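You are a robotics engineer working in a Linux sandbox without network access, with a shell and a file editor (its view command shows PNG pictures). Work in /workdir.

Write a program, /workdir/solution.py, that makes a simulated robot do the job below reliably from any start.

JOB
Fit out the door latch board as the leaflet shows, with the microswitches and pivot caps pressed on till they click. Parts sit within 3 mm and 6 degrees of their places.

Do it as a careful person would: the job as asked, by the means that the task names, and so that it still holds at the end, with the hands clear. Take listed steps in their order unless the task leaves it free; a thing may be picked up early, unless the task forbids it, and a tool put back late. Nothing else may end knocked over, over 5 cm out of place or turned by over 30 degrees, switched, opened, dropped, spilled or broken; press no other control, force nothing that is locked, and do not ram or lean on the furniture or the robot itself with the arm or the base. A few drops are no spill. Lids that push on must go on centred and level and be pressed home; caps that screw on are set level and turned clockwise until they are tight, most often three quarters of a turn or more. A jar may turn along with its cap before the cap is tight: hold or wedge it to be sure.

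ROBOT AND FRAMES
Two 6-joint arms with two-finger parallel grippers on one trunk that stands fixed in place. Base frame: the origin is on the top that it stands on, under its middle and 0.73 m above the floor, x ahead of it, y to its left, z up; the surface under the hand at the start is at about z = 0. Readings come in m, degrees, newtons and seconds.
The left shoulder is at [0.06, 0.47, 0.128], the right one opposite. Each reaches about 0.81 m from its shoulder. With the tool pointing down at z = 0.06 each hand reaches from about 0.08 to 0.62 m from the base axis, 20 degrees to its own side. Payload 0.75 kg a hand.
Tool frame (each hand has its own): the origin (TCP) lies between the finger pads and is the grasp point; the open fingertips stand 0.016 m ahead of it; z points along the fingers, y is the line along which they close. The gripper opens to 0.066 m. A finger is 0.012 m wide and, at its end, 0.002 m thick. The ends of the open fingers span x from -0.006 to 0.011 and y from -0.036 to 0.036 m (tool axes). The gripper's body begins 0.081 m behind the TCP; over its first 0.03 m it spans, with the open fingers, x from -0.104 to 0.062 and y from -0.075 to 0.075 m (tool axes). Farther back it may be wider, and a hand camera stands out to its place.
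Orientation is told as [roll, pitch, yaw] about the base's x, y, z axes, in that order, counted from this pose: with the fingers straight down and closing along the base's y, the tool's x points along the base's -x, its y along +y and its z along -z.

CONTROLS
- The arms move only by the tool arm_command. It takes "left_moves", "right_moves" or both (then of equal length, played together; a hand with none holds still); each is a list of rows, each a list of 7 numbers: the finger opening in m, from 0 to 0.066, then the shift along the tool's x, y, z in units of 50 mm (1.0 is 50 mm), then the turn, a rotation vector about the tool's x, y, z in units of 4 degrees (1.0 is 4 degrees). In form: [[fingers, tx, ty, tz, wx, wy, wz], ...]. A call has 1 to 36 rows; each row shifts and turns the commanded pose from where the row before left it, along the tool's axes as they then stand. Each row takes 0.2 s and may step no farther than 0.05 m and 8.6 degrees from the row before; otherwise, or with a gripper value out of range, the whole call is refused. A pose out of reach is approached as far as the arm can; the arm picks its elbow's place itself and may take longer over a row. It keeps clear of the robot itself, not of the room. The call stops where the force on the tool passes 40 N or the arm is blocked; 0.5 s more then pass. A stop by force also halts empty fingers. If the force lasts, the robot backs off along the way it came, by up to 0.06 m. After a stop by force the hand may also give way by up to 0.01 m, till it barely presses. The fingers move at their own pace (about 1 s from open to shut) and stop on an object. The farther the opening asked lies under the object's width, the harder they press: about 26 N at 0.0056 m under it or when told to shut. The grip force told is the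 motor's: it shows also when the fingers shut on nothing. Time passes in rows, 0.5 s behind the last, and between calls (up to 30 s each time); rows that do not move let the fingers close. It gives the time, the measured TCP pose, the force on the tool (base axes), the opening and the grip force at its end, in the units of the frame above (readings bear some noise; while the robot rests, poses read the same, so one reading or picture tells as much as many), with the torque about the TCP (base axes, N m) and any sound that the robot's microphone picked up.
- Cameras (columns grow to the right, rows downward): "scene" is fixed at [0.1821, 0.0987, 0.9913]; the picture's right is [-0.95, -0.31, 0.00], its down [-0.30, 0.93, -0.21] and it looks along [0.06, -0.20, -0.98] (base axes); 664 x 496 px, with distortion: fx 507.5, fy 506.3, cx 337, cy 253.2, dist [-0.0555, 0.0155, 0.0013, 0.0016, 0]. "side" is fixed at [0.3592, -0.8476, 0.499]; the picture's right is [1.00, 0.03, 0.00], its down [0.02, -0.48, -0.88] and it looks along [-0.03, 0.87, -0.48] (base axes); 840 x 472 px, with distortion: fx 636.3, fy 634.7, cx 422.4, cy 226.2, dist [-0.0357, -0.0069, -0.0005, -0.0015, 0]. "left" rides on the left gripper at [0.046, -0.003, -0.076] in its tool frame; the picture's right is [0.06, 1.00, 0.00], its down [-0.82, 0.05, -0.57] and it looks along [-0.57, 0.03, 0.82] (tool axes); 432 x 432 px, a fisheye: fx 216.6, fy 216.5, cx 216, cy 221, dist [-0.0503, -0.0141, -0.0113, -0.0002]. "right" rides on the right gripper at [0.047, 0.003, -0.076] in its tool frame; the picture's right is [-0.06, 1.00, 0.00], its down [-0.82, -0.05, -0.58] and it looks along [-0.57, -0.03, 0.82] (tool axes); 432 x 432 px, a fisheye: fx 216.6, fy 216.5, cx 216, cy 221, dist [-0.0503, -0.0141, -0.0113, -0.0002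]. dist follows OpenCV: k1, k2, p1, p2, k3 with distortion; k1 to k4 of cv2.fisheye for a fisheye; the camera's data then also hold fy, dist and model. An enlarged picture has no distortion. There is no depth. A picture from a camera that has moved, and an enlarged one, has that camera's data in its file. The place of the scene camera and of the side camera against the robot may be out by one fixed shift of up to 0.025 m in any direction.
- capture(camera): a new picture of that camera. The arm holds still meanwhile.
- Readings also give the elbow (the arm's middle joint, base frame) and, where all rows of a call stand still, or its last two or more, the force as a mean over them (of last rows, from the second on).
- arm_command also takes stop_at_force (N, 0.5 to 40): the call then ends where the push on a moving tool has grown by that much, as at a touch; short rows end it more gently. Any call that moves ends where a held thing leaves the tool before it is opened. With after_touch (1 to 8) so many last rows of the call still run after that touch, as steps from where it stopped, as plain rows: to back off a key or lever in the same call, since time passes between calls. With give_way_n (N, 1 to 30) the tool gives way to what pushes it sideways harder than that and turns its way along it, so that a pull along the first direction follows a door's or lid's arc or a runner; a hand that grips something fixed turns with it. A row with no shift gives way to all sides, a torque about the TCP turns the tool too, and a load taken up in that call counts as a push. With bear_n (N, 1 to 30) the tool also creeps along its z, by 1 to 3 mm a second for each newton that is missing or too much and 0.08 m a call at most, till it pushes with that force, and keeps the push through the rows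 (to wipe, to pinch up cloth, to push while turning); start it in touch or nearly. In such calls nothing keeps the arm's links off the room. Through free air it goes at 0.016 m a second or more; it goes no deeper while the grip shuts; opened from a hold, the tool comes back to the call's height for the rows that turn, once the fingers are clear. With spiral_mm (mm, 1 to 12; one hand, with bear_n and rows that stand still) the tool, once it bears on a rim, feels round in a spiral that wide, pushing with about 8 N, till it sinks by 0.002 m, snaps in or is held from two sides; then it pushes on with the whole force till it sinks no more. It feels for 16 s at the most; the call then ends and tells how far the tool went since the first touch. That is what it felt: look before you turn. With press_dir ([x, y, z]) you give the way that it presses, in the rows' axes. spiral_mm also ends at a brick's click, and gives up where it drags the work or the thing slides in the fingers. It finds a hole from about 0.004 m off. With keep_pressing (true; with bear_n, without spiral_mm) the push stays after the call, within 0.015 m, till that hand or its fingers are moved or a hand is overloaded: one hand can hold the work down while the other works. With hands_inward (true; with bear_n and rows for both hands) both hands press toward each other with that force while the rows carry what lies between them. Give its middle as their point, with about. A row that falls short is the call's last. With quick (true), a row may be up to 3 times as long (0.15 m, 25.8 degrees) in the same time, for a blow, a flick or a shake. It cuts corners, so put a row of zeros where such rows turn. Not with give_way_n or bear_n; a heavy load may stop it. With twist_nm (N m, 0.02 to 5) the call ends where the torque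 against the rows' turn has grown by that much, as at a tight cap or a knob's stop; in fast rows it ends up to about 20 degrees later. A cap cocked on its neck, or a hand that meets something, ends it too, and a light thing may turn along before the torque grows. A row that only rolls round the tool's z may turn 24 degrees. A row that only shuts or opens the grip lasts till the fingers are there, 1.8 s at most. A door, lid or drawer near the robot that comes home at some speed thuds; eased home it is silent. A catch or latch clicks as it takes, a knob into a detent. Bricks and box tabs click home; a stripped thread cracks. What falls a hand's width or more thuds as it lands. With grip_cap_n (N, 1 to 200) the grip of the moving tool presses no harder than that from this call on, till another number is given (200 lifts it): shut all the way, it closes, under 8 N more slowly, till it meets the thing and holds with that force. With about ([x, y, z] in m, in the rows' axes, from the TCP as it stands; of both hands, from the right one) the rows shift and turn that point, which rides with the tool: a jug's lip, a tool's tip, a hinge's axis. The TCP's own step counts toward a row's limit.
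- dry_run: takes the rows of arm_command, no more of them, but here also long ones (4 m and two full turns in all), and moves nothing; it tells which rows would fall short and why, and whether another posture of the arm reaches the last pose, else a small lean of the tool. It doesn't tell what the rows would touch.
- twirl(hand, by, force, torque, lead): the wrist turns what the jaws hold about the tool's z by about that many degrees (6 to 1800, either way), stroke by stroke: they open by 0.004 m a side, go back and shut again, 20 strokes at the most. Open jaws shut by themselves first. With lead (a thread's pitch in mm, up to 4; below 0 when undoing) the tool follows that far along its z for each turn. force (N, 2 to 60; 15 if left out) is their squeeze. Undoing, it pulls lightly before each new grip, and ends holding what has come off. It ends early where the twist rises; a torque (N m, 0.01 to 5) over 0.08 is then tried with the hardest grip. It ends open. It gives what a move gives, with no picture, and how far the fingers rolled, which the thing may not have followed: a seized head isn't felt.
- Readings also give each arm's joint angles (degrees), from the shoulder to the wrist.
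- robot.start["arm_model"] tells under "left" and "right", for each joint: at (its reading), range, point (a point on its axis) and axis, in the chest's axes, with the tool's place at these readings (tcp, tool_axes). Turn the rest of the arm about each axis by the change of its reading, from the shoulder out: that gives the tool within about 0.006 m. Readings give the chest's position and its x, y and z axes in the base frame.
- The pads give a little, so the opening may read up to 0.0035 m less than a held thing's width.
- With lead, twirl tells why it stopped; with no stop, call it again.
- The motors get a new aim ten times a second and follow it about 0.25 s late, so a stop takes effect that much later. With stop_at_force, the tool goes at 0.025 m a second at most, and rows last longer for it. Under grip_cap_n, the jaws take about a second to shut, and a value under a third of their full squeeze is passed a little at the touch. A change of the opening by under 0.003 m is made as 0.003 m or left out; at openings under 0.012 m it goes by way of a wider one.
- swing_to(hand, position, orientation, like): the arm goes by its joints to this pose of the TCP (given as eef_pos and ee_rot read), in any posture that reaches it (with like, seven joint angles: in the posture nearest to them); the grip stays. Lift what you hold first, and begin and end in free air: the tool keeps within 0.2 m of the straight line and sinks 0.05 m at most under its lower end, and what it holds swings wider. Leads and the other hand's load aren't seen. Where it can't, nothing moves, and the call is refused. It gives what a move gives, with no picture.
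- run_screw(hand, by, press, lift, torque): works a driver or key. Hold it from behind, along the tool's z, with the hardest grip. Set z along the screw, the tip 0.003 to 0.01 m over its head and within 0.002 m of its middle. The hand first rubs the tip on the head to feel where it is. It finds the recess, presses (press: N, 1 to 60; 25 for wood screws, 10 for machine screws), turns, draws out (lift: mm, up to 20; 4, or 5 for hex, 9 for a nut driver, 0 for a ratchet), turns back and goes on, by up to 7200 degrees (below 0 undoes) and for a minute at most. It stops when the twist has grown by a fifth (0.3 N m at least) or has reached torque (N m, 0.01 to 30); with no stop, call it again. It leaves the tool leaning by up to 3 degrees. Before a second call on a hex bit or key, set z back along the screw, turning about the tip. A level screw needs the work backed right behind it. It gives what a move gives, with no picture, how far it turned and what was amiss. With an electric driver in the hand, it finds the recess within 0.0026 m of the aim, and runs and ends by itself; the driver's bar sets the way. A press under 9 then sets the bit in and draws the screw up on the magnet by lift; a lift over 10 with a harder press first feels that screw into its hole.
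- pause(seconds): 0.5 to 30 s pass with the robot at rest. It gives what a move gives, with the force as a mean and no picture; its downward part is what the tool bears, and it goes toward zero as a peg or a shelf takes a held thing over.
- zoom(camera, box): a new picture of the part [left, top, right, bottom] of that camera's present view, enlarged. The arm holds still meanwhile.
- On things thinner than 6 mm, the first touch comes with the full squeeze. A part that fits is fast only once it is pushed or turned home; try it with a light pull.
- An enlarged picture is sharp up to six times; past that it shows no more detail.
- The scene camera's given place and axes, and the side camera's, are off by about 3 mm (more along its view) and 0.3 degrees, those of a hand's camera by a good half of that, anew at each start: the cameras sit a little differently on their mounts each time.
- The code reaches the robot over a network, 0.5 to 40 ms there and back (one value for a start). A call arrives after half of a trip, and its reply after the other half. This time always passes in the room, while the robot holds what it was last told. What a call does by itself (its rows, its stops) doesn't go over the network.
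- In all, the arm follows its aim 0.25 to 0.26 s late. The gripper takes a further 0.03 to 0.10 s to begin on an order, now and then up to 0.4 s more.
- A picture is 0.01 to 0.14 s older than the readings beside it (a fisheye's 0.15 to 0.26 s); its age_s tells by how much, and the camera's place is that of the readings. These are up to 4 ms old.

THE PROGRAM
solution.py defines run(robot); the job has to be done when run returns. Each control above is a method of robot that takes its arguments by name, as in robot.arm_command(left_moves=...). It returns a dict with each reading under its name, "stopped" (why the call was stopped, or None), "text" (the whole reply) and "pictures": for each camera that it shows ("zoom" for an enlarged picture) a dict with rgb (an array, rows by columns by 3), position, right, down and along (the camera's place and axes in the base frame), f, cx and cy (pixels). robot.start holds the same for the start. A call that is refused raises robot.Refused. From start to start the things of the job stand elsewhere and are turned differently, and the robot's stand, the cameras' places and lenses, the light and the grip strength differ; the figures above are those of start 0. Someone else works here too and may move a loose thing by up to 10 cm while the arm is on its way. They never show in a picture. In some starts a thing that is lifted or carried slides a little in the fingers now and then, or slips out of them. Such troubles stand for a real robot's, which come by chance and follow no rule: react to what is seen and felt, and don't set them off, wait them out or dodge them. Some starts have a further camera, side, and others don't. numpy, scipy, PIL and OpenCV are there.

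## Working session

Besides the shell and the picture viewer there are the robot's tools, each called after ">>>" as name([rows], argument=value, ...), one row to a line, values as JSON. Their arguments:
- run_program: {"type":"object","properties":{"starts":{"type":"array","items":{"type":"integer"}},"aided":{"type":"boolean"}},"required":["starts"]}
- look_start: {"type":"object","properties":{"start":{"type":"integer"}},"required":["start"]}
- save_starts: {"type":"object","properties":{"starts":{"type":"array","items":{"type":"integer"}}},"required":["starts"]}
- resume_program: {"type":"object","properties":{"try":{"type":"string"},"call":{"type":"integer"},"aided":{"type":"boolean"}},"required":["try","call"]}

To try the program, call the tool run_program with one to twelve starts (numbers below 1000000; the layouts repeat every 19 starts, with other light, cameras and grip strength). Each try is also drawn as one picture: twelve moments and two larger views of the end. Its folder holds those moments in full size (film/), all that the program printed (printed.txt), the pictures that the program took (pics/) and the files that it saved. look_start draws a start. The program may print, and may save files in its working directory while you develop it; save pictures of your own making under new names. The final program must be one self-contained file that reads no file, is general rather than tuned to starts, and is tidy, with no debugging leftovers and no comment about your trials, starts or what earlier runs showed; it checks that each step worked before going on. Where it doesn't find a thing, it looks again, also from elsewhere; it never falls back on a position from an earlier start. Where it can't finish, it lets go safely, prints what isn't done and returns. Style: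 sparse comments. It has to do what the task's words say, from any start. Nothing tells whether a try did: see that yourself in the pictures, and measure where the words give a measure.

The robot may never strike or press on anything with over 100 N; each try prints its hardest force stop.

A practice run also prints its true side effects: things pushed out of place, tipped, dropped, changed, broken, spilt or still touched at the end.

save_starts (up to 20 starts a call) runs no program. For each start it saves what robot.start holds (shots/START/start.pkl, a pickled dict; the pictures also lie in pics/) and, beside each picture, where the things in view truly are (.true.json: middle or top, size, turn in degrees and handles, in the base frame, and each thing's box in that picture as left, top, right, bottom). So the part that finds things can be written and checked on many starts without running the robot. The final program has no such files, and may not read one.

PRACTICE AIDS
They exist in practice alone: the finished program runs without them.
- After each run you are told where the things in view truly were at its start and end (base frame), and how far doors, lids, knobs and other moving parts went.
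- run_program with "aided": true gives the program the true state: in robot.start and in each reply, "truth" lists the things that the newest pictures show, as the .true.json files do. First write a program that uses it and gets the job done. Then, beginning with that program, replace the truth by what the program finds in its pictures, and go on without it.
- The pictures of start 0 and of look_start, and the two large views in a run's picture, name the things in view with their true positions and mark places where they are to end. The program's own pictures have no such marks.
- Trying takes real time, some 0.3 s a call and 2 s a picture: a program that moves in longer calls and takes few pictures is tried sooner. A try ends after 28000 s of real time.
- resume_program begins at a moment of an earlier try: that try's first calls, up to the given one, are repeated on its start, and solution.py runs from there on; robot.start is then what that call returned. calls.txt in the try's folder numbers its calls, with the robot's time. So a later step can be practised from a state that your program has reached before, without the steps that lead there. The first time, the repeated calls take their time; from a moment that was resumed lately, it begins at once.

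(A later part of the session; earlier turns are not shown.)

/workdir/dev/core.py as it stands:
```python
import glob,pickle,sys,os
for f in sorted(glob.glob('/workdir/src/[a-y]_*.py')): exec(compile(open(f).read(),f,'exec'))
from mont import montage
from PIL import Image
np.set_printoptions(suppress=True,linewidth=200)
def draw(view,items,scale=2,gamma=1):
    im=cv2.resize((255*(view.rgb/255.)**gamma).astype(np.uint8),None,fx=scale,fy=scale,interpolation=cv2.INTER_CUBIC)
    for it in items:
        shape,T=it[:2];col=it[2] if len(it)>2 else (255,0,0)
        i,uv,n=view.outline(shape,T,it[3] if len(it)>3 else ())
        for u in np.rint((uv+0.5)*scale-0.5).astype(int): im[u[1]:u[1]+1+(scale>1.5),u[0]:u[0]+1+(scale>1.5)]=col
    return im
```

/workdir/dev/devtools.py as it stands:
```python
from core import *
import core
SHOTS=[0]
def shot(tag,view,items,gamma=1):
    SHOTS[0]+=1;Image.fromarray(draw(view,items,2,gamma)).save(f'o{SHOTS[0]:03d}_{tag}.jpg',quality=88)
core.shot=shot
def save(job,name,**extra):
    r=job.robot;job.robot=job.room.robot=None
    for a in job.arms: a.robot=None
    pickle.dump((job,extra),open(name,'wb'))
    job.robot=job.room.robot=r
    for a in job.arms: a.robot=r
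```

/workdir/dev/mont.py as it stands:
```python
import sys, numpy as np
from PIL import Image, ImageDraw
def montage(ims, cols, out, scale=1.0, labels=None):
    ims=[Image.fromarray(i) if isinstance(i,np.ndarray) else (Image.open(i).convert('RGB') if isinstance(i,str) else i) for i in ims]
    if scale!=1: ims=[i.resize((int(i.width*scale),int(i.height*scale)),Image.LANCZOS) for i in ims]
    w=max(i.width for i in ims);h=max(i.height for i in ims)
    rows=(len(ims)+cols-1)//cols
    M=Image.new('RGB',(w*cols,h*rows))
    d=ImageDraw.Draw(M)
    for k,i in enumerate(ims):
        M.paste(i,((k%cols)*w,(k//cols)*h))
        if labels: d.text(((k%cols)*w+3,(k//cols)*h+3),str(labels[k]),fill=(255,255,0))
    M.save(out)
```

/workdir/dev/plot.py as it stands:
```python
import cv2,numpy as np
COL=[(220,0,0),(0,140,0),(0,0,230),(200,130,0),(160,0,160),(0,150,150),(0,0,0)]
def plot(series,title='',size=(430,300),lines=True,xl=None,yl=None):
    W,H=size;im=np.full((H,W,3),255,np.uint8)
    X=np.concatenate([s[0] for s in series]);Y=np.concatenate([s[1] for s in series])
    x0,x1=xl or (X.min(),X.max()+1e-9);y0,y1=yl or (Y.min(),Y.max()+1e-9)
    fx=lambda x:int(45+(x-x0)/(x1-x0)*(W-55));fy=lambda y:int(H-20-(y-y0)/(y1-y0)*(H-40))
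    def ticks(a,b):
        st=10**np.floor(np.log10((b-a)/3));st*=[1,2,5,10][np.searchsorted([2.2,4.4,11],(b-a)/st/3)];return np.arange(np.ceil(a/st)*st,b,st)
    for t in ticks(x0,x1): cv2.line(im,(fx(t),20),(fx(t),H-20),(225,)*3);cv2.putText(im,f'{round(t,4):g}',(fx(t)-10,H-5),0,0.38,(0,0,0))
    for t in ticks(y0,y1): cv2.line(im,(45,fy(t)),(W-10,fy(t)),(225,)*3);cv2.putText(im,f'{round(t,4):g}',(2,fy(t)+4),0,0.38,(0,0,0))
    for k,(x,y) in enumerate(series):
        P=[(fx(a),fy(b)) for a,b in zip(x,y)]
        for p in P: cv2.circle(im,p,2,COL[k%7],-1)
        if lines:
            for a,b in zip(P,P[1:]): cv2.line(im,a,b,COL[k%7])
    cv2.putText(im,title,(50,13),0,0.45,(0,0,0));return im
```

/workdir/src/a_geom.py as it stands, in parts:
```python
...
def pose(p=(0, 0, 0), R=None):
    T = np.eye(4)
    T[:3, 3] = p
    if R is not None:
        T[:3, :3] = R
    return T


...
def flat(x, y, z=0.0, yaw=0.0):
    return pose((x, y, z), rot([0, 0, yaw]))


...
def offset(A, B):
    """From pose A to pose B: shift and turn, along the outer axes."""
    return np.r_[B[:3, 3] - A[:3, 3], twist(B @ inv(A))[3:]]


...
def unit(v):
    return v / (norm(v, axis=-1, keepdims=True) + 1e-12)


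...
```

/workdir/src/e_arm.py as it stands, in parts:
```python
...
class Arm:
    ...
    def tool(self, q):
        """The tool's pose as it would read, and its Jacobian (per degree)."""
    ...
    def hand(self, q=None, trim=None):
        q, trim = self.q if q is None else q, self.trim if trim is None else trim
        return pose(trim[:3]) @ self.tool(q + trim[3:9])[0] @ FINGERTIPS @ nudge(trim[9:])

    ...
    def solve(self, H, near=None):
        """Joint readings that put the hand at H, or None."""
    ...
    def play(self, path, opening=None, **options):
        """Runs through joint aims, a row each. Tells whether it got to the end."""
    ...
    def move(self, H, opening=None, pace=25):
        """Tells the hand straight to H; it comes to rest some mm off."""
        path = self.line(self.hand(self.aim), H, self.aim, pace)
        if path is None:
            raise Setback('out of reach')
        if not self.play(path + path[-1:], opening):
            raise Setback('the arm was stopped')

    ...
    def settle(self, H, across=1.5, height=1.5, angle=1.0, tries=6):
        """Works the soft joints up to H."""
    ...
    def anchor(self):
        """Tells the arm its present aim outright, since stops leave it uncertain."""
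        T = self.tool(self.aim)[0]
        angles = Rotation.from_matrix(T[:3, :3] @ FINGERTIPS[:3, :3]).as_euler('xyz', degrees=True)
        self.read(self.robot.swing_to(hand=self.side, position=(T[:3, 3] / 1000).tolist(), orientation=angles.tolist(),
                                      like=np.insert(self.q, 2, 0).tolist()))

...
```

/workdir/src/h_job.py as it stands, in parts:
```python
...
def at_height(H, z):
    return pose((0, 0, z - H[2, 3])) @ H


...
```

>>> run_program(starts=[3], aided=true)

```text
start 3: the program ran to its end; ended at 221 s after 181 calls; force stops 0; side effects: none; picture: runs/009_start3/film.png
truly, at the start (base frame, m): orange latch lever middle [0.477, -0.047, 0.007], turned 37.0 degrees; yellow latch lever middle [0.466, 0.112, 0.007], turned 30.0 degrees; grey microswitch middle [0.342, 0.215, 0.006], turned -120.0 degrees; red microswitch middle [0.466, -0.167, 0.006], turned -52.0 degrees; blue microswitch middle [0.224, -0.012, 0.006], turned 111.0 degrees; pivot cap middle [0.275, -0.015, 0.006], turned 16.0 degrees; pivot cap middle [0.517, -0.212, 0.006], turned 159.0 degrees; fan wheel middle [0.374, 0.381, 0.024], turned -90.0 degrees; terminal cover middle [0.259, 0.39, 0.007], turned -90.0 degrees; diode carton middle [0.639, -0.34, 0.025], turned -99.0 degrees; leaflet middle [0.651, 0.022, 0.133], turned -89.0 degrees; orange thrust collar middle [0.259, 0.445, 0.004], turned -90.0 degrees; thumb nut middle [0.389, 0.48, 0.01], turned -90.0 degrees; blue spacer middle [0.259, 0.49, 0.01], turned -90.0 degrees; coupler carton middle [0.629, -0.47, 0.03], turned -87.0 degrees; fuse carton middle [0.639, 0.34, 0.018], turned -84.0 degrees
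truly, at the end (base frame, m): orange latch lever middle [0.477, -0.047, 0.007], turned 37.0 degrees; yellow latch lever middle [0.465, 0.113, 0.007], turned 30.0 degrees; grey microswitch middle [0.346, 0.31, 0.006], turned -116.0 degrees; red microswitch middle [0.465, -0.167, 0.006], turned -52.0 degrees; blue microswitch middle [0.223, -0.012, 0.006], turned 111.0 degrees; pivot cap middle [0.275, -0.015, 0.006], turned 16.0 degrees; pivot cap middle [0.515, -0.214, 0.006], turned 163.0 degrees; blue spacer middle [0.259, 0.49, 0.01], turned -90.0 degrees; orange thrust collar middle [0.259, 0.445, 0.004], turned -90.0 degrees; terminal cover middle [0.259, 0.39, 0.007], turned -90.0 degrees; blue spacer middle [0.259, 0.535, 0.01], turned -90.0 degrees; gold bearing strap middle [0.324, 0.51, 0.006], turned -95.0 degrees; fan wheel middle [0.374, 0.381, 0.024], turned -90.0 degrees; thumb nut middle [0.389, 0.48, 0.01], turned -90.0 degrees; thumb nut middle [0.389, 0.535, 0.01], turned -90.0 degrees; fan bracket middle [0.354, 0.66, 0.049], turned -90.0 degrees
0.1   1.3  -0.3  -1.   -0.5  -0.1   0.   -0.   -0.1  -0. ] [ 0.9  0.3  0.2  0.5  0.4 17.6]
left True
   fingers 0.57 [-1.3  1.8  1.5  0.  -0.   0. ]
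   cal 0.78 0.84 [ 12.5 -25.4   5.1   1.    4.3  -3.9]
   cal 0.79 0.84 [ 1.8  0.4  0.2  0.1  0.6 -0.1]
   cal 0.85 0.86 [-0.4 -1.3  0.4  0.2 -0.   0. ]
   cal 0.87 0.87 [ 1.4  1.4  0.3 -0.2  0.4  0. ]
   cal 0.87 0.87 [-0.3 -0.2 -0.1  0.  -0.1  0. ]
   cal 0.79 0.81 [ 0.2 -0.4 -0.2  0.1  0.1 -0. ]
   trim [ 19.  -21.1  -1.1  -1.1  -0.4  -0.3   4.3   2.7   2.6  -0.3   0.1  -0.3  -0.   -0.3  -0.1] [1.  0.4 0.3 0.8 0.2 0.3]
right True
grey microswitch left 0 0.0
   lying 0.9 [0.8 0.5 2.  0.  0.  0.3]
   lying 0.05 [ 2.5  3.  -2.1  0.  -0.  -5.7]
SETBACK the grey microswitch is not where it was
red microswitch right 0 0.0
   lying 0.96 [-0.3 -0.   2.3  0.  -0.  -0.1]
   lying 0.92 [-0.2  0.2 -0.1  0.  -0.  -0.1]
   at grip [ 0.5 -0.5 -0.3  0.1 -0.1 -0.1] [2.1 0.9 2. ]
   gap 16.8 right joints allow a turn about the tool's z of: [170.0, -170.0]
   held 0.91 [ 0.4  -0.19  0.22 -0.64 -0.36  0.04] gap 16.8
   down [ 0.1  0.9 -0.6 -0.2 -0.3  0. ] [-6.4 -5.   0.1]
   lying 0.94 [-0.1 -0.9  0.1  0.  -0.  -0.2]
blue microswitch left 180 0.0
   lying 0.91 [-0.4  0.9  1.1 -0.   0.   0. ]
   lying 0.88 [ 0.3  0.3 -0.4 -0.   0.   0. ]
   at grip [ 0.5  0.9  1.8  0.1 -0.1  0. ] [ 1.6 -7.3 -1.7]
   gap 19.5 left joints allow a turn about the tool's z of: [180.0, -170.0]
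   held 0.84 [-0.4  -1.33  0.15 -0.44  0.05 -0.87] gap 19.5
   down [ 0.3  0.5 -0.1  0.2 -0.1 -0.3] [-0.3  1.4  1.3]
   lying 0.83 [-0.6 -0.5  0.1 -0.   0.   0. ]
orange latch lever left 0 inf
SETBACK no free way
yellow latch lever left 0 0.0
   lying 0.81 [-0.6 -0.8  1.6  0.  -0.   0.1]
   lying 0.83 [-0.1  0.1  0.3  0.  -0.   0. ]
   at grip [1.1 0.4 0.7 0.1 0.2 0.2] [ 1.2 -0.5  2. ]
   gap 13.899999999999999 left joints allow a turn about the tool's z of: [240.0, -100.0]
   held 0.91 [ 1.33  0.06  2.87 -0.52 -0.87 -2.73] gap 13.899999999999999
   down [ 1.  -0.4 -0.4 -0.  -0.1 -0.2] [-1.7 -0.3  1.4]
   lying 0.84 [-1.   0.4 -0.   0.  -0.   0.2]
first pivot cap right 240 0.0
   lying 0.89 [-1.5  0.6  1.4 -0.  -0.  -0.2]
   lying 0.86 [ 0.  -0.   0.1 -0.1 -0.  -0. ]
   at grip [ 1.9 -0.1  2.1  0.1 -0.4  0.1] [ 1.   0.3 -0.4]
   gap 13.6 right joints allow a turn about the tool's z of: [20.0, -320.0]
   held 0.83 [-0.25 -0.07  0.18  0.15 -0.49 -0.29] gap 13.6
   down [ 1.6  1.6 -0.4  0.1 -0.2 -0.2] [-6.5 -3.3  1.6]
   lying 0.86 [-1.9 -1.6  0.6 -0.1 -0.  -0.2]
```

```bash
cd /workdir; export OMP_NUM_THREADS=1; head -22 runs/009_start3/printed.txt | cut -c1-170; python - <<'E'
import sys;sys.path.insert(0,'dev')
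from core import *
montage(sorted(glob.glob('runs/009_start3/o*held.jpg')),4,'v/a.png',scale=0.55)
P=pickle.load(open('dev/allp.pkl','rb'))
r=[(round(min(np.hypot(1000*c[0]-60,1000*c[1]-s) for s in(470,-470))),st,n[:8]) for st,n,c in P if any(w in n for w in('latch l','microsw','pivot'))]
print(sorted(r)[::-1][:14],sorted(r)[:5])
E
```

```text
board 0.85 [369.9   3.7   8.9  -0.1  -0.  -90. ]
grey microswitch True [ 356.4  202.     0.    -0.    -0.  -120.3]
red microswitch True [ 472.3 -184.9    0.     0.     0.    38.4]
blue microswitch True [234.8 -33.2   0.    0.    0.  111.3]
orange latch lever True [511.8 -53.7   0.    0.    0.   37.5]
yellow latch lever True [474.1  87.2   0.    0.    0.   30. ]
first pivot cap True [ 529.9 -228.8    0.     0.     0.     0. ]
second pivot cap True [286.1 -31.6   0.    0.    0.    0. ]
   fingers 0.6 [ 0.9  0.7 -1.4 -0.  -0.  -0. ]
   cal 0.75 0.82 [  9.1 -14.7   2.2  -1.3   0.3  -0.7]
   cal 0.87 0.9 [ 0.2 -0.1  0.7 -0.1  0.2 -0. ]
   cal 0.86 0.86 [ 0.9 -0.8  0.1  0.3  0.   0. ]
   cal 0.78 0.8 [ 0.8 -0.3  0.1  0.2  0.4  0. ]
   cal 0.73 0.82 [ 0.5 -0.1  0.  -0.1  0.2  0. ]
   cal 0.83 0.84 [18.6  0.4  7.7 -0.3  4.6  0.1]
   trim [ 10.1 -14.5   0.3  -0.2  -0.3  -0.1   1.3  -0.3  -1.   -0.5  -0.1   0.   -0.   -0.1  -0. ] [ 0.9  0.3  0.2  0.5  0.4 17.6]
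left True
   fingers 0.57 [-1.3  1.8  1.5  0.  -0.   0. ]
   cal 0.78 0.84 [ 12.5 -25.4   5.1   1.    4.3  -3.9]
   cal 0.79 0.84 [ 1.8  0.4  0.2  0.1  0.6 -0.1]
   cal 0.85 0.86 [-0.4 -1.3  0.4  0.2 -0.   0. ]
   cal 0.87 0.87 [ 1.4  1.4  0.3 -0.2  0.4  0. ]
[(612, 17, 'red micr'), (607, 8, 'red micr'), (602, 0, 'pivot ca'), (600, 14, 'yellow l'), (598, 18, 'pivot ca'), (596, 9, 'grey mic'), (595, 15, 'grey mic'), (594, 3, 'orange l'), (581, 4, 'orange l'), (569, 12, 'red micr'), (566, 11, 'yellow l'), (557, 12, 'yellow l'), (557, 2, 'blue mic'), (553, 14, 'red micr')] [(152, 16, 'orange l'), (169, 0, 'pivot ca'), (215, 4, 'pivot ca'), (227, 12, 'grey mic'), (253, 13, 'grey mic')]
```

View /workdir/v/a.png

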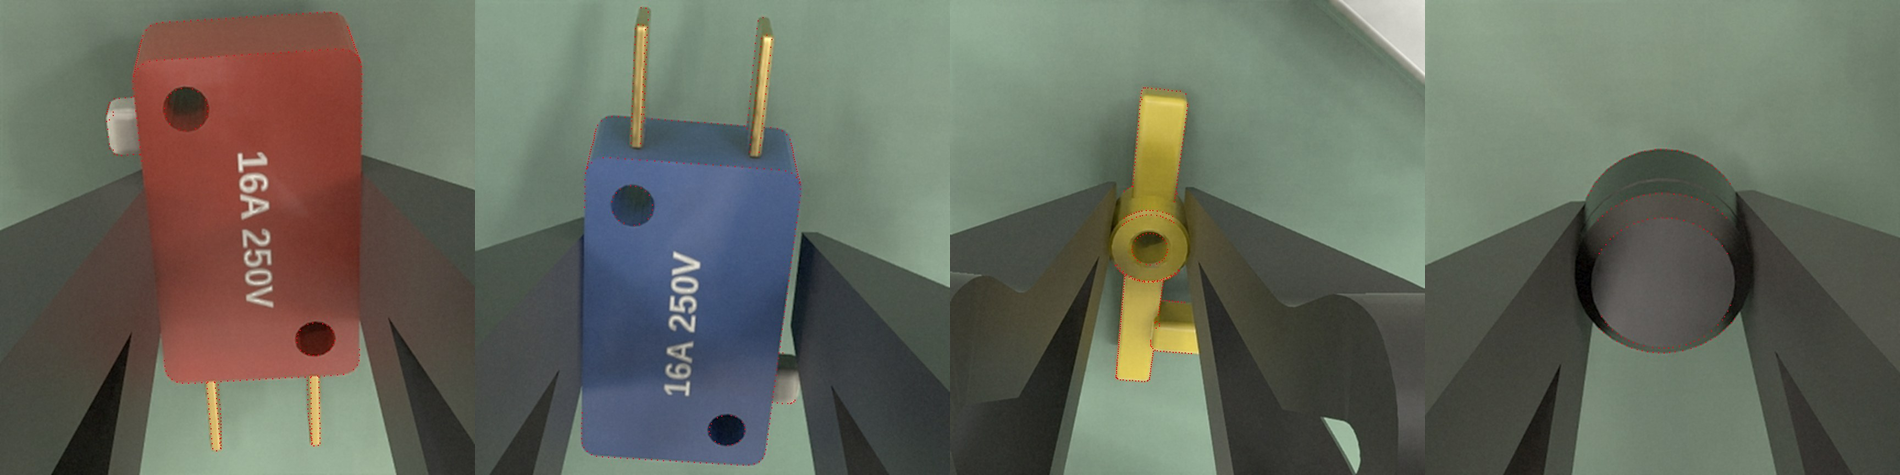

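```bash
cd /workdir; cat > solution.py <<'E'
import sys; sys.path.insert(0,'/workdir/dev')
from devtools import *
def run(robot):
    rng=np.random.default_rng(2)
    arms=[Arm(robot,s) for s in('left','right')]
    for a in arms: a.move(a.rest)
    L=[]
    for a,y in zip(arms,(40,-60)):
        G=flat(360,y,75,90 if y>0 else -90)
        a.move(G);a.anchor()
        for trial in range(12):
            mode=trial%3
            a.move(pose((*rng.uniform(-8,8,2),30))@G);a.move(pose((0,0,8))@G,pace=8);a.settle(G,2,1.5,1)
            H=pose((*rng.uniform(-1.5,1.5,2),0))@at_height(G,a.hand()[2,3]);log=[]
            for it in range(25):
                e=offset(a.hand(),H)
                log.append((a.aim.copy(),a.q.copy(),e))
                if norm(e[:2])<0.35: break
                J=a.tool(a.q)[1]
                if mode==0: d=a.solve(H,a.q)-a.q
                else:
                    js=[0,4] if mode==1 else [0,2];d=np.zeros(6);d[js]=np.linalg.solve(J[:2,js],e[:2])
                a.play([a.aim+d]*2)
            n=it;h0=a.hand();J=a.tool(a.q)[1];s=''
            for k in range(4):
                if trial%2: d=np.zeros(6);d[1]=0.25
                else: d=np.linalg.solve(J,[0,0,-2,0,0,0])
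                q0=a.q;a.play([a.aim+d/2,a.aim+d]);log.append((a.aim.copy(),a.q.copy(),offset(a.hand(),H)))
                u=unit((h0[:3,3]-a.pivots[0])*(1,1,0));m=offset(h0,a.hand())[:3]
                s+=' (%.1f %.1f %.1f)'%(m@u,np.cross(u,m)[2],m[2])
            print(a.side,'mode',mode,'calls',n,'err',e[:3].round(1),'J1' if trial%2 else 'cart',s);L.append((a.side,mode,n,log))
        a.move(pose((0,0,60))@G);a.move(a.rest)
    pickle.dump(L,open('D.pkl','wb'))
E
```

```text
(no output)
```

>>> run_program(starts=[14], aided=true)

```text
start 14: the program ran to its end; ended at 532 s after 528 calls; force stops 0; side effects: none; picture: runs/010_start14/film.png
truly, at the start (base frame, m): orange latch lever middle [0.294, -0.206, 0.007], turned 117.0 degrees; yellow latch lever middle [0.485, -0.046, 0.007], turned -71.0 degrees; grey microswitch middle [0.237, 0.172, 0.006], turned -102.0 degrees; red microswitch middle [0.448, 0.076, 0.006], turned -47.0 degrees; blue microswitch middle [0.219, 0.0, 0.006], turned -105.0 degrees; pivot cap middle [0.356, -0.219, 0.006], turned -15.0 degrees; pivot cap middle [0.418, -0.178, 0.006], turned 143.0 degrees; diode carton middle [0.639, -0.34, 0.025], turned -99.0 degrees; fan wheel middle [0.374, 0.381, 0.024], turned -90.0 degrees; terminal cover middle [0.259, 0.39, 0.007], turned -90.0 degrees; leaflet middle [0.651, 0.019, 0.133], turned -85.0 degrees; coupler carton middle [0.629, -0.47, 0.03], turned -87.0 degrees; orange thrust collar middle [0.259, 0.445, 0.004], turned -90.0 degrees; foot carton middle [0.739, -0.33, 0.025], turned -86.0 degrees; thumb nut middle [0.389, 0.48, 0.01], turned -90.0 degrees; blue spacer middle [0.259, 0.49, 0.01], turned -90.0 degrees
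truly, at the end (base frame, m): orange latch lever middle [0.294, -0.206, 0.007], turned 117.0 degrees; yellow latch lever middle [0.485, -0.046, 0.007], turned -71.0 degrees; grey microswitch middle [0.237, 0.172, 0.006], turned -102.0 degrees; red microswitch middle [0.448, 0.076, 0.006], turned -47.0 degrees; blue microswitch middle [0.219, 0.0, 0.006], turned -105.0 degrees; pivot cap middle [0.356, -0.219, 0.006], turned -15.0 degrees; pivot cap middle [0.418, -0.178, 0.006], turned 143.0 degrees; terminal cover middle [0.259, 0.39, 0.007], turned -90.0 degrees; orange thrust collar middle [0.259, 0.445, 0.004], turned -90.0 degrees; blue spacer middle [0.259, 0.49, 0.01], turned -90.0 degrees; blue spacer middle [0.259, 0.535, 0.01], turned -90.0 degrees; fan wheel middle [0.374, 0.381, 0.024], turned -90.0 degrees; gold bearing strap middle [0.324, 0.51, 0.006], turned -95.0 degrees; thumb nut middle [0.389, 0.48, 0.01], turned -90.0 degrees; thumb nut middle [0.389, 0.535, 0.01], turned -90.0 degrees; fan bracket middle [0.354, 0.66, 0.049], turned -90.0 degrees
 calls 13 err [ 0.2  0.3 -3.8] J1  (1.6 0.2 0.1) (1.1 0.4 -0.7) (1.6 0.4 -1.2) (0.5 0.5 -1.5)
left mode 2 calls 18 err [0.2 0.1 2.9] cart  (0.6 0.1 -0.2) (-0.0 -0.2 -2.7) (0.6 -0.1 -2.9) (0.1 -0.2 -5.7)
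left mode 0 calls 24 err [ 0.3 -1.6  1.9] J1  (0.7 -1.5 2.6) (2.4 -1.6 3.4) (1.3 -1.5 3.3) (1.9 -1.5 3.4)
left mode 1 calls 3 err [0.1 0.  2.5] cart  (-0.1 -0.2 -1.6) (-0.9 0.0 -3.4) (-1.5 -0.0 -4.4) (-1.0 -0.2 -7.1)
left mode 2 calls 4 err [-0.2 -0.2 -1.3] J1  (0.9 -0.0 0.9) (0.5 -0.1 1.0) (-0.2 -0.1 2.5) (1.3 -0.1 2.6)
left mode 0 calls 2 err [-0.1 -0.1  2.1] cart  (-0.2 -0.5 -1.1) (-1.5 -0.3 -4.7) (-0.5 -0.5 -4.7) (-0.7 -0.9 -6.1)
left mode 1 calls 11 err [ 0.1 -0.  -0.7] J1  (-1.3 -0.1 -0.6) (-1.3 0.0 -0.6) (-1.1 0.0 -0.8) (-0.6 0.2 -1.7)
left mode 2 calls 4 err [-0.3  0.1 -2.2] cart  (-0.0 0.3 -0.0) (1.1 0.3 -0.9) (1.8 0.5 -1.5) (1.5 0.5 -3.6)
left mode 0 calls 3 err [ 0.1 -0.3  1.9] J1  (-1.9 0.0 -0.1) (-2.3 -0.1 -3.0) (-2.1 0.0 -5.4) (-1.7 -0.0 -5.7)
left mode 1 calls 7 err [0.2 0.2 0.1] cart  (-0.5 0.1 0.2) (0.7 0.1 0.3) (0.7 0.4 -0.4) (1.0 0.5 -1.7)
left mode 2 calls 23 err [-0.2  0.3 -4.5] J1  (-1.3 0.2 -3.2) (-3.1 0.1 -2.9) (-1.8 0.1 -2.7) (-2.6 -0.1 -2.7)
right mode 0 calls 7 err [0.  0.3 1.9] cart  (-0.8 0.4 -0.1) (-0.1 0.4 -0.6) (-0.5 0.4 -2.4) (0.4 0.4 -2.6)
right mode 1 calls 24 err [-0.4  0.6 -3. ] J1  (0.9 -0.0 -0.0) (-0.1 0.1 0.0) (-0.1 0.1 0.1) (0.6 0.3 -0.4)
right mode 2 calls 11 err [-0.2  0.3  1.7] cart  (0.1 0.0 0.0) (1.4 0.0 -0.0) (2.4 0.3 -2.0) (3.4 0.4 -2.0)
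right mode 0 calls 24 err [0.7 0.5 1.4] J1  (1.8 -0.3 -0.2) (1.3 -0.6 -2.4) (2.1 -0.5 -2.9) (1.2 -0.3 -6.1)
right mode 1 calls 10 err [ 0.  -0.   3.4] cart  (1.0 0.0 0.0) (1.4 0.0 -0.4) (1.6 -0.3 -1.7) (1.9 -0.3 -2.0)
right mode 2 calls 12 err [ 0.2 -0.1 -5.9] J1  (0.8 -0.1 -0.4) (0.0 -0.2 -0.5) (0.2 -0.1 -0.5) (0.5 -0.1 -0.8)
right mode 0 calls 1 err [-0.1  0.2  1.1] cart  (-0.2 0.1 -2.0) (-0.6 0.2 -4.2) (-0.3 0.2 -5.4) (-0.2 0.2 -7.0)
right mode 1 calls 24 err [ 1.1  0.2 -4. ] J1  (0.7 0.4 0.2) (0.7 0.8 0.2) (-0.6 0.8 0.2) (0.4 0.7 0.3)
right mode 2 calls 15 err [-0.2 -0.3 -1.3] cart  (-0.1 0.2 -0.9) (-1.9 0.1 -3.3) (-1.9 0.1 -3.2) (-1.2 1.1 -4.4)
right mode 0 calls 24 err [-1.3 -0.1  2.6] J1  (-1.9 -0.4 0.1) (-0.8 -0.4 -0.0) (-2.2 -0.5 0.1) (-1.9 -0.5 0.1)
right mode 1 calls 4 err [ 0.2 -0.   0.2] cart  (0.1 -0.1 0.0) (0.9 -0.2 -0.2) (2.8 -0.6 -1.0) (3.4 -0.6 -2.6)
right mode 2 calls 24 err [-0.6  0.3  4.1] J1  (1.3 0.2 0.2) (0.6 -0.4 -1.7) (-1.0 -0.6 -2.6) (0.3 -0.5 -4.1)
```

```bash
cd /workdir; export OMP_NUM_THREADS=1; cat > dev/t18.py <<'E'
from core import *
from plot import plot
L=pickle.load(open('runs/010_start14/D.pkl','rb'));ims=[]
for side,mode,n,log in [l for l in L if l[2]>=20][-4:]:
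    A=np.array([l[0] for l in log]);Q=np.array([l[1] for l in log]);t=np.arange(len(A))
    for j in range(5): ims.append(plot([(t,A[:,j]-Q[0,j]),(t,Q[:,j]-Q[0,j])],f'{side} mode {mode} J{j}',size=(360,230)))
montage(ims,5,'v/a.png')
E
python dev/t18.py
```

```text
(no output)
```

View /workdir/v/a.png

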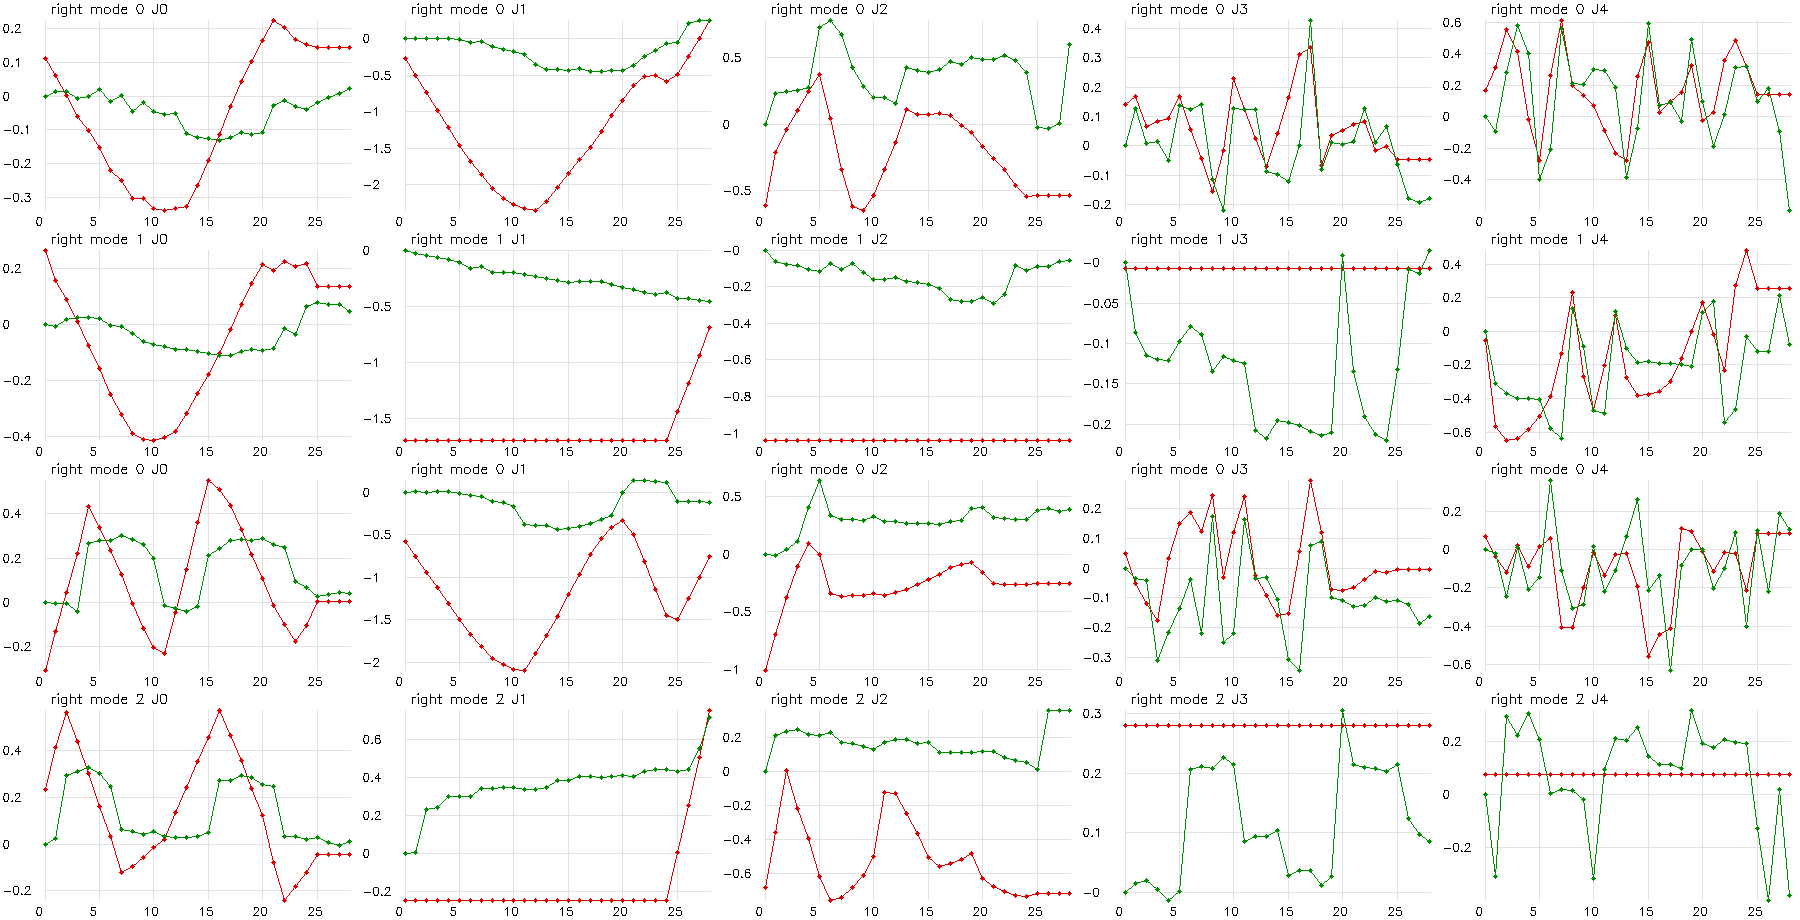

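```bash
cd /workdir; ls; ls src dev runs; wc -l src/*.py; cat src/a_geom.py src/b_models.py
```

```text
dev
pics
runs
shots
solution.py
src
start0
v
dev:
__pycache__
allp.pkl
arm0.py
ba.py
base0.py
board1.pkl
board2.pkl
board3.pkl
bviews.pkl
cal.pkl
core.py
devtools.py
mont.py
parts1.pkl
plot.py
pviews.pkl
res15.pkl
shapes.py
t1.py
t10.py
t11.py
t12.py
t13.py
t14.py
t15.py
t16.py
t17.py
t18.py
t2.py
t3.py
t4.py
t5.py
t6.py
t7.py
t8.py
t9.py

runs:
002_start0
003_start10
004_start15
005_start15
006_start15
007_start0
007_start13
007_start14
007_start17
007_start3
007_start9
008_start0
008_start14
008_start3
009_start3
010_start14

src:
a_geom.py
b_models.py
c_view.py
d_table.py
e_arm.py
f_parts.py
g_room.py
h_job.py
  160 src/a_geom.py
   69 src/b_models.py
  165 src/c_view.py
   62 src/d_table.py
  190 src/e_arm.py
   74 src/f_parts.py
   81 src/g_room.py
  150 src/h_job.py
  951 total
"""Fits out the door latch board: three microswitches, two latch levers, two pivot caps.

Lengths are in mm. Poses are 4 x 4 matrices. Parts and board are found by fitting their
edges to pictures; every fine move is judged in the hand camera's own frame.
"""
import copy
import itertools

import cv2
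import numpy as np
from scipy.optimize import least_squares
from scipy.spatial import ConvexHull
from scipy.spatial.transform import Rotation

norm = np.linalg.norm
UP = np.array([0.0, 0.0, 1.0])
PIXEL_ORIGIN = -0.5
EDGE_CONTRAST = 8.0


# ---------------------------------------------------------------- poses

def pose(p=(0, 0, 0), R=None):
    T = np.eye(4)
    T[:3, 3] = p
    if R is not None:
        T[:3, :3] = R
    return T


def rot(degrees):
    return Rotation.from_rotvec(np.asarray(degrees, float), degrees=True).as_matrix()


def flat(x, y, z=0.0, yaw=0.0):
    return pose((x, y, z), rot([0, 0, yaw]))


def inv(T):
    return pose(-T[:3, :3].T @ T[:3, 3], T[:3, :3].T)


def nudge(d):
    return pose(d[:3], rot(d[3:]))


def twist(T):
    return np.r_[T[:3, 3], Rotation.from_matrix(T[:3, :3]).as_rotvec(degrees=True)]


def offset(A, B):
    """From pose A to pose B: shift and turn, along the outer axes."""
    return np.r_[B[:3, 3] - A[:3, 3], twist(B @ inv(A))[3:]]


def apply(T, X):
    return np.asarray(X, float) @ T[:3, :3].T + T[:3, 3]


def yaw_of(T):
    return np.degrees(np.arctan2(T[1, 0], T[0, 0]))


def tilt_of(T):
    return np.degrees(np.arccos(np.clip(T[2, 2], -1, 1)))


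def wrap(degrees):
    return (degrees + 180) % 360 - 180


def unit(v):
    return v / (norm(v, axis=-1, keepdims=True) + 1e-12)


# ---------------------------------------------------------------- shapes

def box(x0, x1, y0, y1, z0, z1, r=0.0):
    if r == 0:
        return np.array(list(itertools.product((x0, x1), (y0, y1), (z0, z1))), float)
    arc = [(np.cos(a), np.sin(a)) for a in np.radians([0, 22.5, 45, 67.5, 90])]
    octant = np.array([d for c, s in arc[:-1] for d in ((c, s, 0), (0, c, s), (s, 0, c))])
    signs = box(-1, 1, -1, 1, -1, 1)
    core = box(x0 + r, x1 - r, y0 + r, y1 - r, z0 + r, z1 - r)
    return (core[:, None] + r * signs[:, None] * octant).reshape(-1, 3)


def ring(x, y, z, r, n=32):
    a = np.arange(n) * 2 * np.pi / n
    return np.c_[x + r * np.cos(a), y + r * np.sin(a), np.full(n, float(z))]


def lathe(x, y, profile, n=32):
    return np.vstack([ring(x, y, z, r, n) for r, z in profile])


def slab(hx, hy, r, z0, z1):
    a = np.radians(np.linspace(0, 90, 6))
    corner = np.c_[hx - r + r * np.cos(a), hy - r + r * np.sin(a)]
    outline = np.vstack([corner * s for s in ((1, 1), (-1, 1), (-1, -1), (1, -1))])
    return np.vstack([np.c_[outline, np.full(len(outline), float(z))] for z in (z0, z1)])


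class Shape:
    """Convex solids, and closed marks (outline, normal) on their faces."""

    def __init__(self, solids, marks=(), spacing=1.0):
        self.solids = solids
        self.vertices = np.vstack(list(solids) + [m for m, _ in marks])
        self.planes, edges, first = [], [], 0
        for k, V in enumerate(solids):
            hull = ConvexHull(V)
            self.planes.append(np.unique(hull.equations.round(5), axis=0))
            normals = hull.equations[:, :3]
            for a, (corners, neighbours) in enumerate(zip(hull.simplices, hull.neighbors)):
                for c, b in enumerate(neighbours):
                    bend = normals[a] @ normals[b]
                    if a < b and bend < 0.9999:
                        i, j = np.delete(corners, c) + first
                        edges.append((i, j, k, bend < 0.88, *normals[a], *normals[b]))
            first += len(V)
        for outline, normal in marks:
            n = len(outline)
            edges += [(first + i, first + (i + 1) % n, -1, True, *normal, *normal) for i in range(n)]
            first += n
        edges = np.array(edges, float)
        ends = edges[:, :2].astype(int)
        length = norm(self.vertices[ends[:, 1]] - self.vertices[ends[:, 0]], axis=1)
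        count = np.floor(length / spacing + (np.arange(len(ends)) * 0.618) % 1).astype(int)
        which = np.repeat(np.arange(len(ends)), count)
        self.ends = ends[which]
        self.along = np.concatenate([(np.arange(n) + 0.5) / n for n in count if n])[:, None]
        A, B = self.vertices[self.ends[:, 0]], self.vertices[self.ends[:, 1]]
        self.points, self.tangents = A + self.along * (B - A), unit(B - A)
        self.owner, self.sharp = edges[which, 2].astype(int), edges[which, 3] > 0
        self.normals = edges[which, 4:].reshape(-1, 2, 3)
        corners = np.vstack(solids)
        self.centre = (corners.min(0) + corners.max(0)) / 2
        self.radius = norm(corners - self.centre, axis=1).max()

    def hides(self, X, eye, owner=None, grow=-0.02):
        """Which of the points X a solid hides from the eye."""
        hidden = np.zeros(len(X), bool)
        ray = unit(eye - X)
        for k, (V, planes) in enumerate(zip(self.solids, self.planes)):
            middle = V.mean(0)
            near = norm(np.cross(middle - X, ray), axis=1) < norm(V - middle, axis=1).max() + abs(grow)
            near = np.flatnonzero(near & ~hidden & (True if owner is None else owner != k))
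            out = X[near] @ planes[:, :3].T + planes[:, 3] - grow
            rate = ray[near] @ planes[:, :3].T
            t = -out / np.where(np.abs(rate) < 1e-9, 1e-9, rate)
            enter = np.where(rate < 0, t, 0).max(1, initial=0)
            leave = np.where(rate >= 0, t, np.inf).min(1, initial=np.inf)
            hidden[near] = (leave > enter + 0.05) & (enter < norm(eye - X[near], axis=1))
        return hidden

    def visible(self, eye):
        facing = np.einsum('nij,nj->ni', self.normals, eye - self.points) > 0
        i = np.flatnonzero((facing[:, 0] != facing[:, 1]) | (self.sharp & facing[:, 0]))
        return i[~self.hides(self.points[i], eye, self.owner[i])]


# ---------------------------------------------------------------- the board and its parts

PLATE, PAD, PIN_TOP, POST_TOP, HUB = 17.0, 20.0, 27.3, 38.2, 14.0
SEATS = {'grey': flat(-78, 21, PAD), 'red': flat(12, -4, PAD, 90), 'blue': flat(84, 21, PAD)}
POSTS = ((-40, -14), (52, -14))
HOLES = ((11, 5), (-11, -5))


def board_shape(spacing):
    solids = [box(-139, 139, -51, 51, 0, 13.8, 0.85), box(-117.6, 117.6, -38, 38, 13.8, PLATE),
              box(-117.6, 117.6, 36.25, 38, PLATE, 20)]
    solids += [box(a, b, -38, -35.65, PLATE, 26) for a, b in ((-117.6, -97.2), (-78.8, 72.8), (91.2, 117.6))]
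    catch = ((-18.05, PLATE), (-15.5, PLATE), (-15.5, 26.6), (-16.9, 30.2), (-18.05, 30.2))
    for seat in SEATS.values():
        T = pose((0, 0, -PAD)) @ seat
        solids.append(apply(T, box(-14.7, 14.7, -8.75, 8.75, PLATE, PAD)))
        solids.append(apply(T, [(x, y, z) for y in (-7, 7) for x, z in catch]))
        solids += [apply(T, lathe(x, y, [(1.45, PAD), (1.45, PIN_TOP - 1.4), (0.67, PIN_TOP)], 24)) for x, y in HOLES]
    solids += [lathe(x, y, [(2.92, PLATE), (2.92, POST_TOP - 1.2), (2.0, POST_TOP)]) for x, y in POSTS]
    solids += [lathe(x, y, [(1.78, PLATE), (1.78, 22.5), (0.72, 24)], 24) for x in (-68, 87) for y in (-21.2, -6.8)]
    screws = [(x, y, 13.8) for x in (-131, 131) for y in (-43, 43)] + [(-108, -22, PLATE), (108, -22, PLATE)]
    dome = np.radians([0, 25, 45, 65, 85])
    solids += [lathe(x, y, zip(3.8 * np.cos(dome), z + 2.4 * np.sin(dome)), 24) for x, y, z in screws]
    return Shape(solids, spacing=spacing)


def switch_shape(spacing):
    solids = [slab(15, 9, 1.75, 0, 11), box(-10, -6, -12, -8, 3.45, 7.55, 0.7)]
    solids += [box(14, 24.9, y - 0.4, y + 0.4, 2.45, 8.5) for y in (-5, 5)]
    return Shape(solids, [(ring(x, y, 11, 1.75, 24), UP) for x, y in HOLES], spacing)


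def lever_shape(x0, x1, nose, spacing):
    solids = [lathe(0, 0, [(7.5, 0), (7.5, HUB - 0.6), (6.9, HUB)], 48), box(x0, x1, -4, 4, 0, 6.9, 0.7),
              box(nose - 4, nose + 4, 3, 20, 0, 9.9, 1.2)]
    return Shape(solids, [(ring(0, 0, HUB, 3.27), UP)], spacing)


def cap_shape(spacing):
    return Shape([lathe(0, 0, [(7.5, 0), (7.5, 10.3), (6.07, 11.95)], 48)], spacing=spacing)


BOARD = board_shape(1.5)
BOARD_TOP = Shape([box(-138.6, 138.6, -50.6, 50.6, 13.3, 13.8)], spacing=2)
SWITCH, CAP = switch_shape(0.6), cap_shape(0.5)
ORANGE, YELLOW = lever_shape(-54, -5, -46, 0.7), lever_shape(-25, 40, 24, 0.7)


# The hand's frame lies between the fingertips, z up along the fingers, the camera on its -x side.
FINGERTIPS = pose((3.4, 0, 16), np.diag([-1.0, 1, -1]))


def finger(gap, length):
    tip = np.array([(5, 0, 0), (-5, 0, 0), (-5, 1.57, 0), (5, 1.57, 0)])
    taper = np.array([(0.36, 0.101, 1), (-0.18, 0.101, 1), (-0.18, 0.494, 1), (0.36, 0.494, 1)])
    return np.vstack([tip, tip + length * taper]) + (0, gap / 2 - 0.08, 0)


def both_sides(*solids):
    return [V * (1, side, 1) for V in solids for side in (1, -1)]


def jaws(gap):
    return both_sides(finger(gap, 80), box(-28, 12, 9, 38, 55, 88) + (0, gap / 2, 0))


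HOUSING = np.vstack([box(-62, 110, -30, 30, 95, 170), box(-35, 35, -77, 77, 95, 170)])
```

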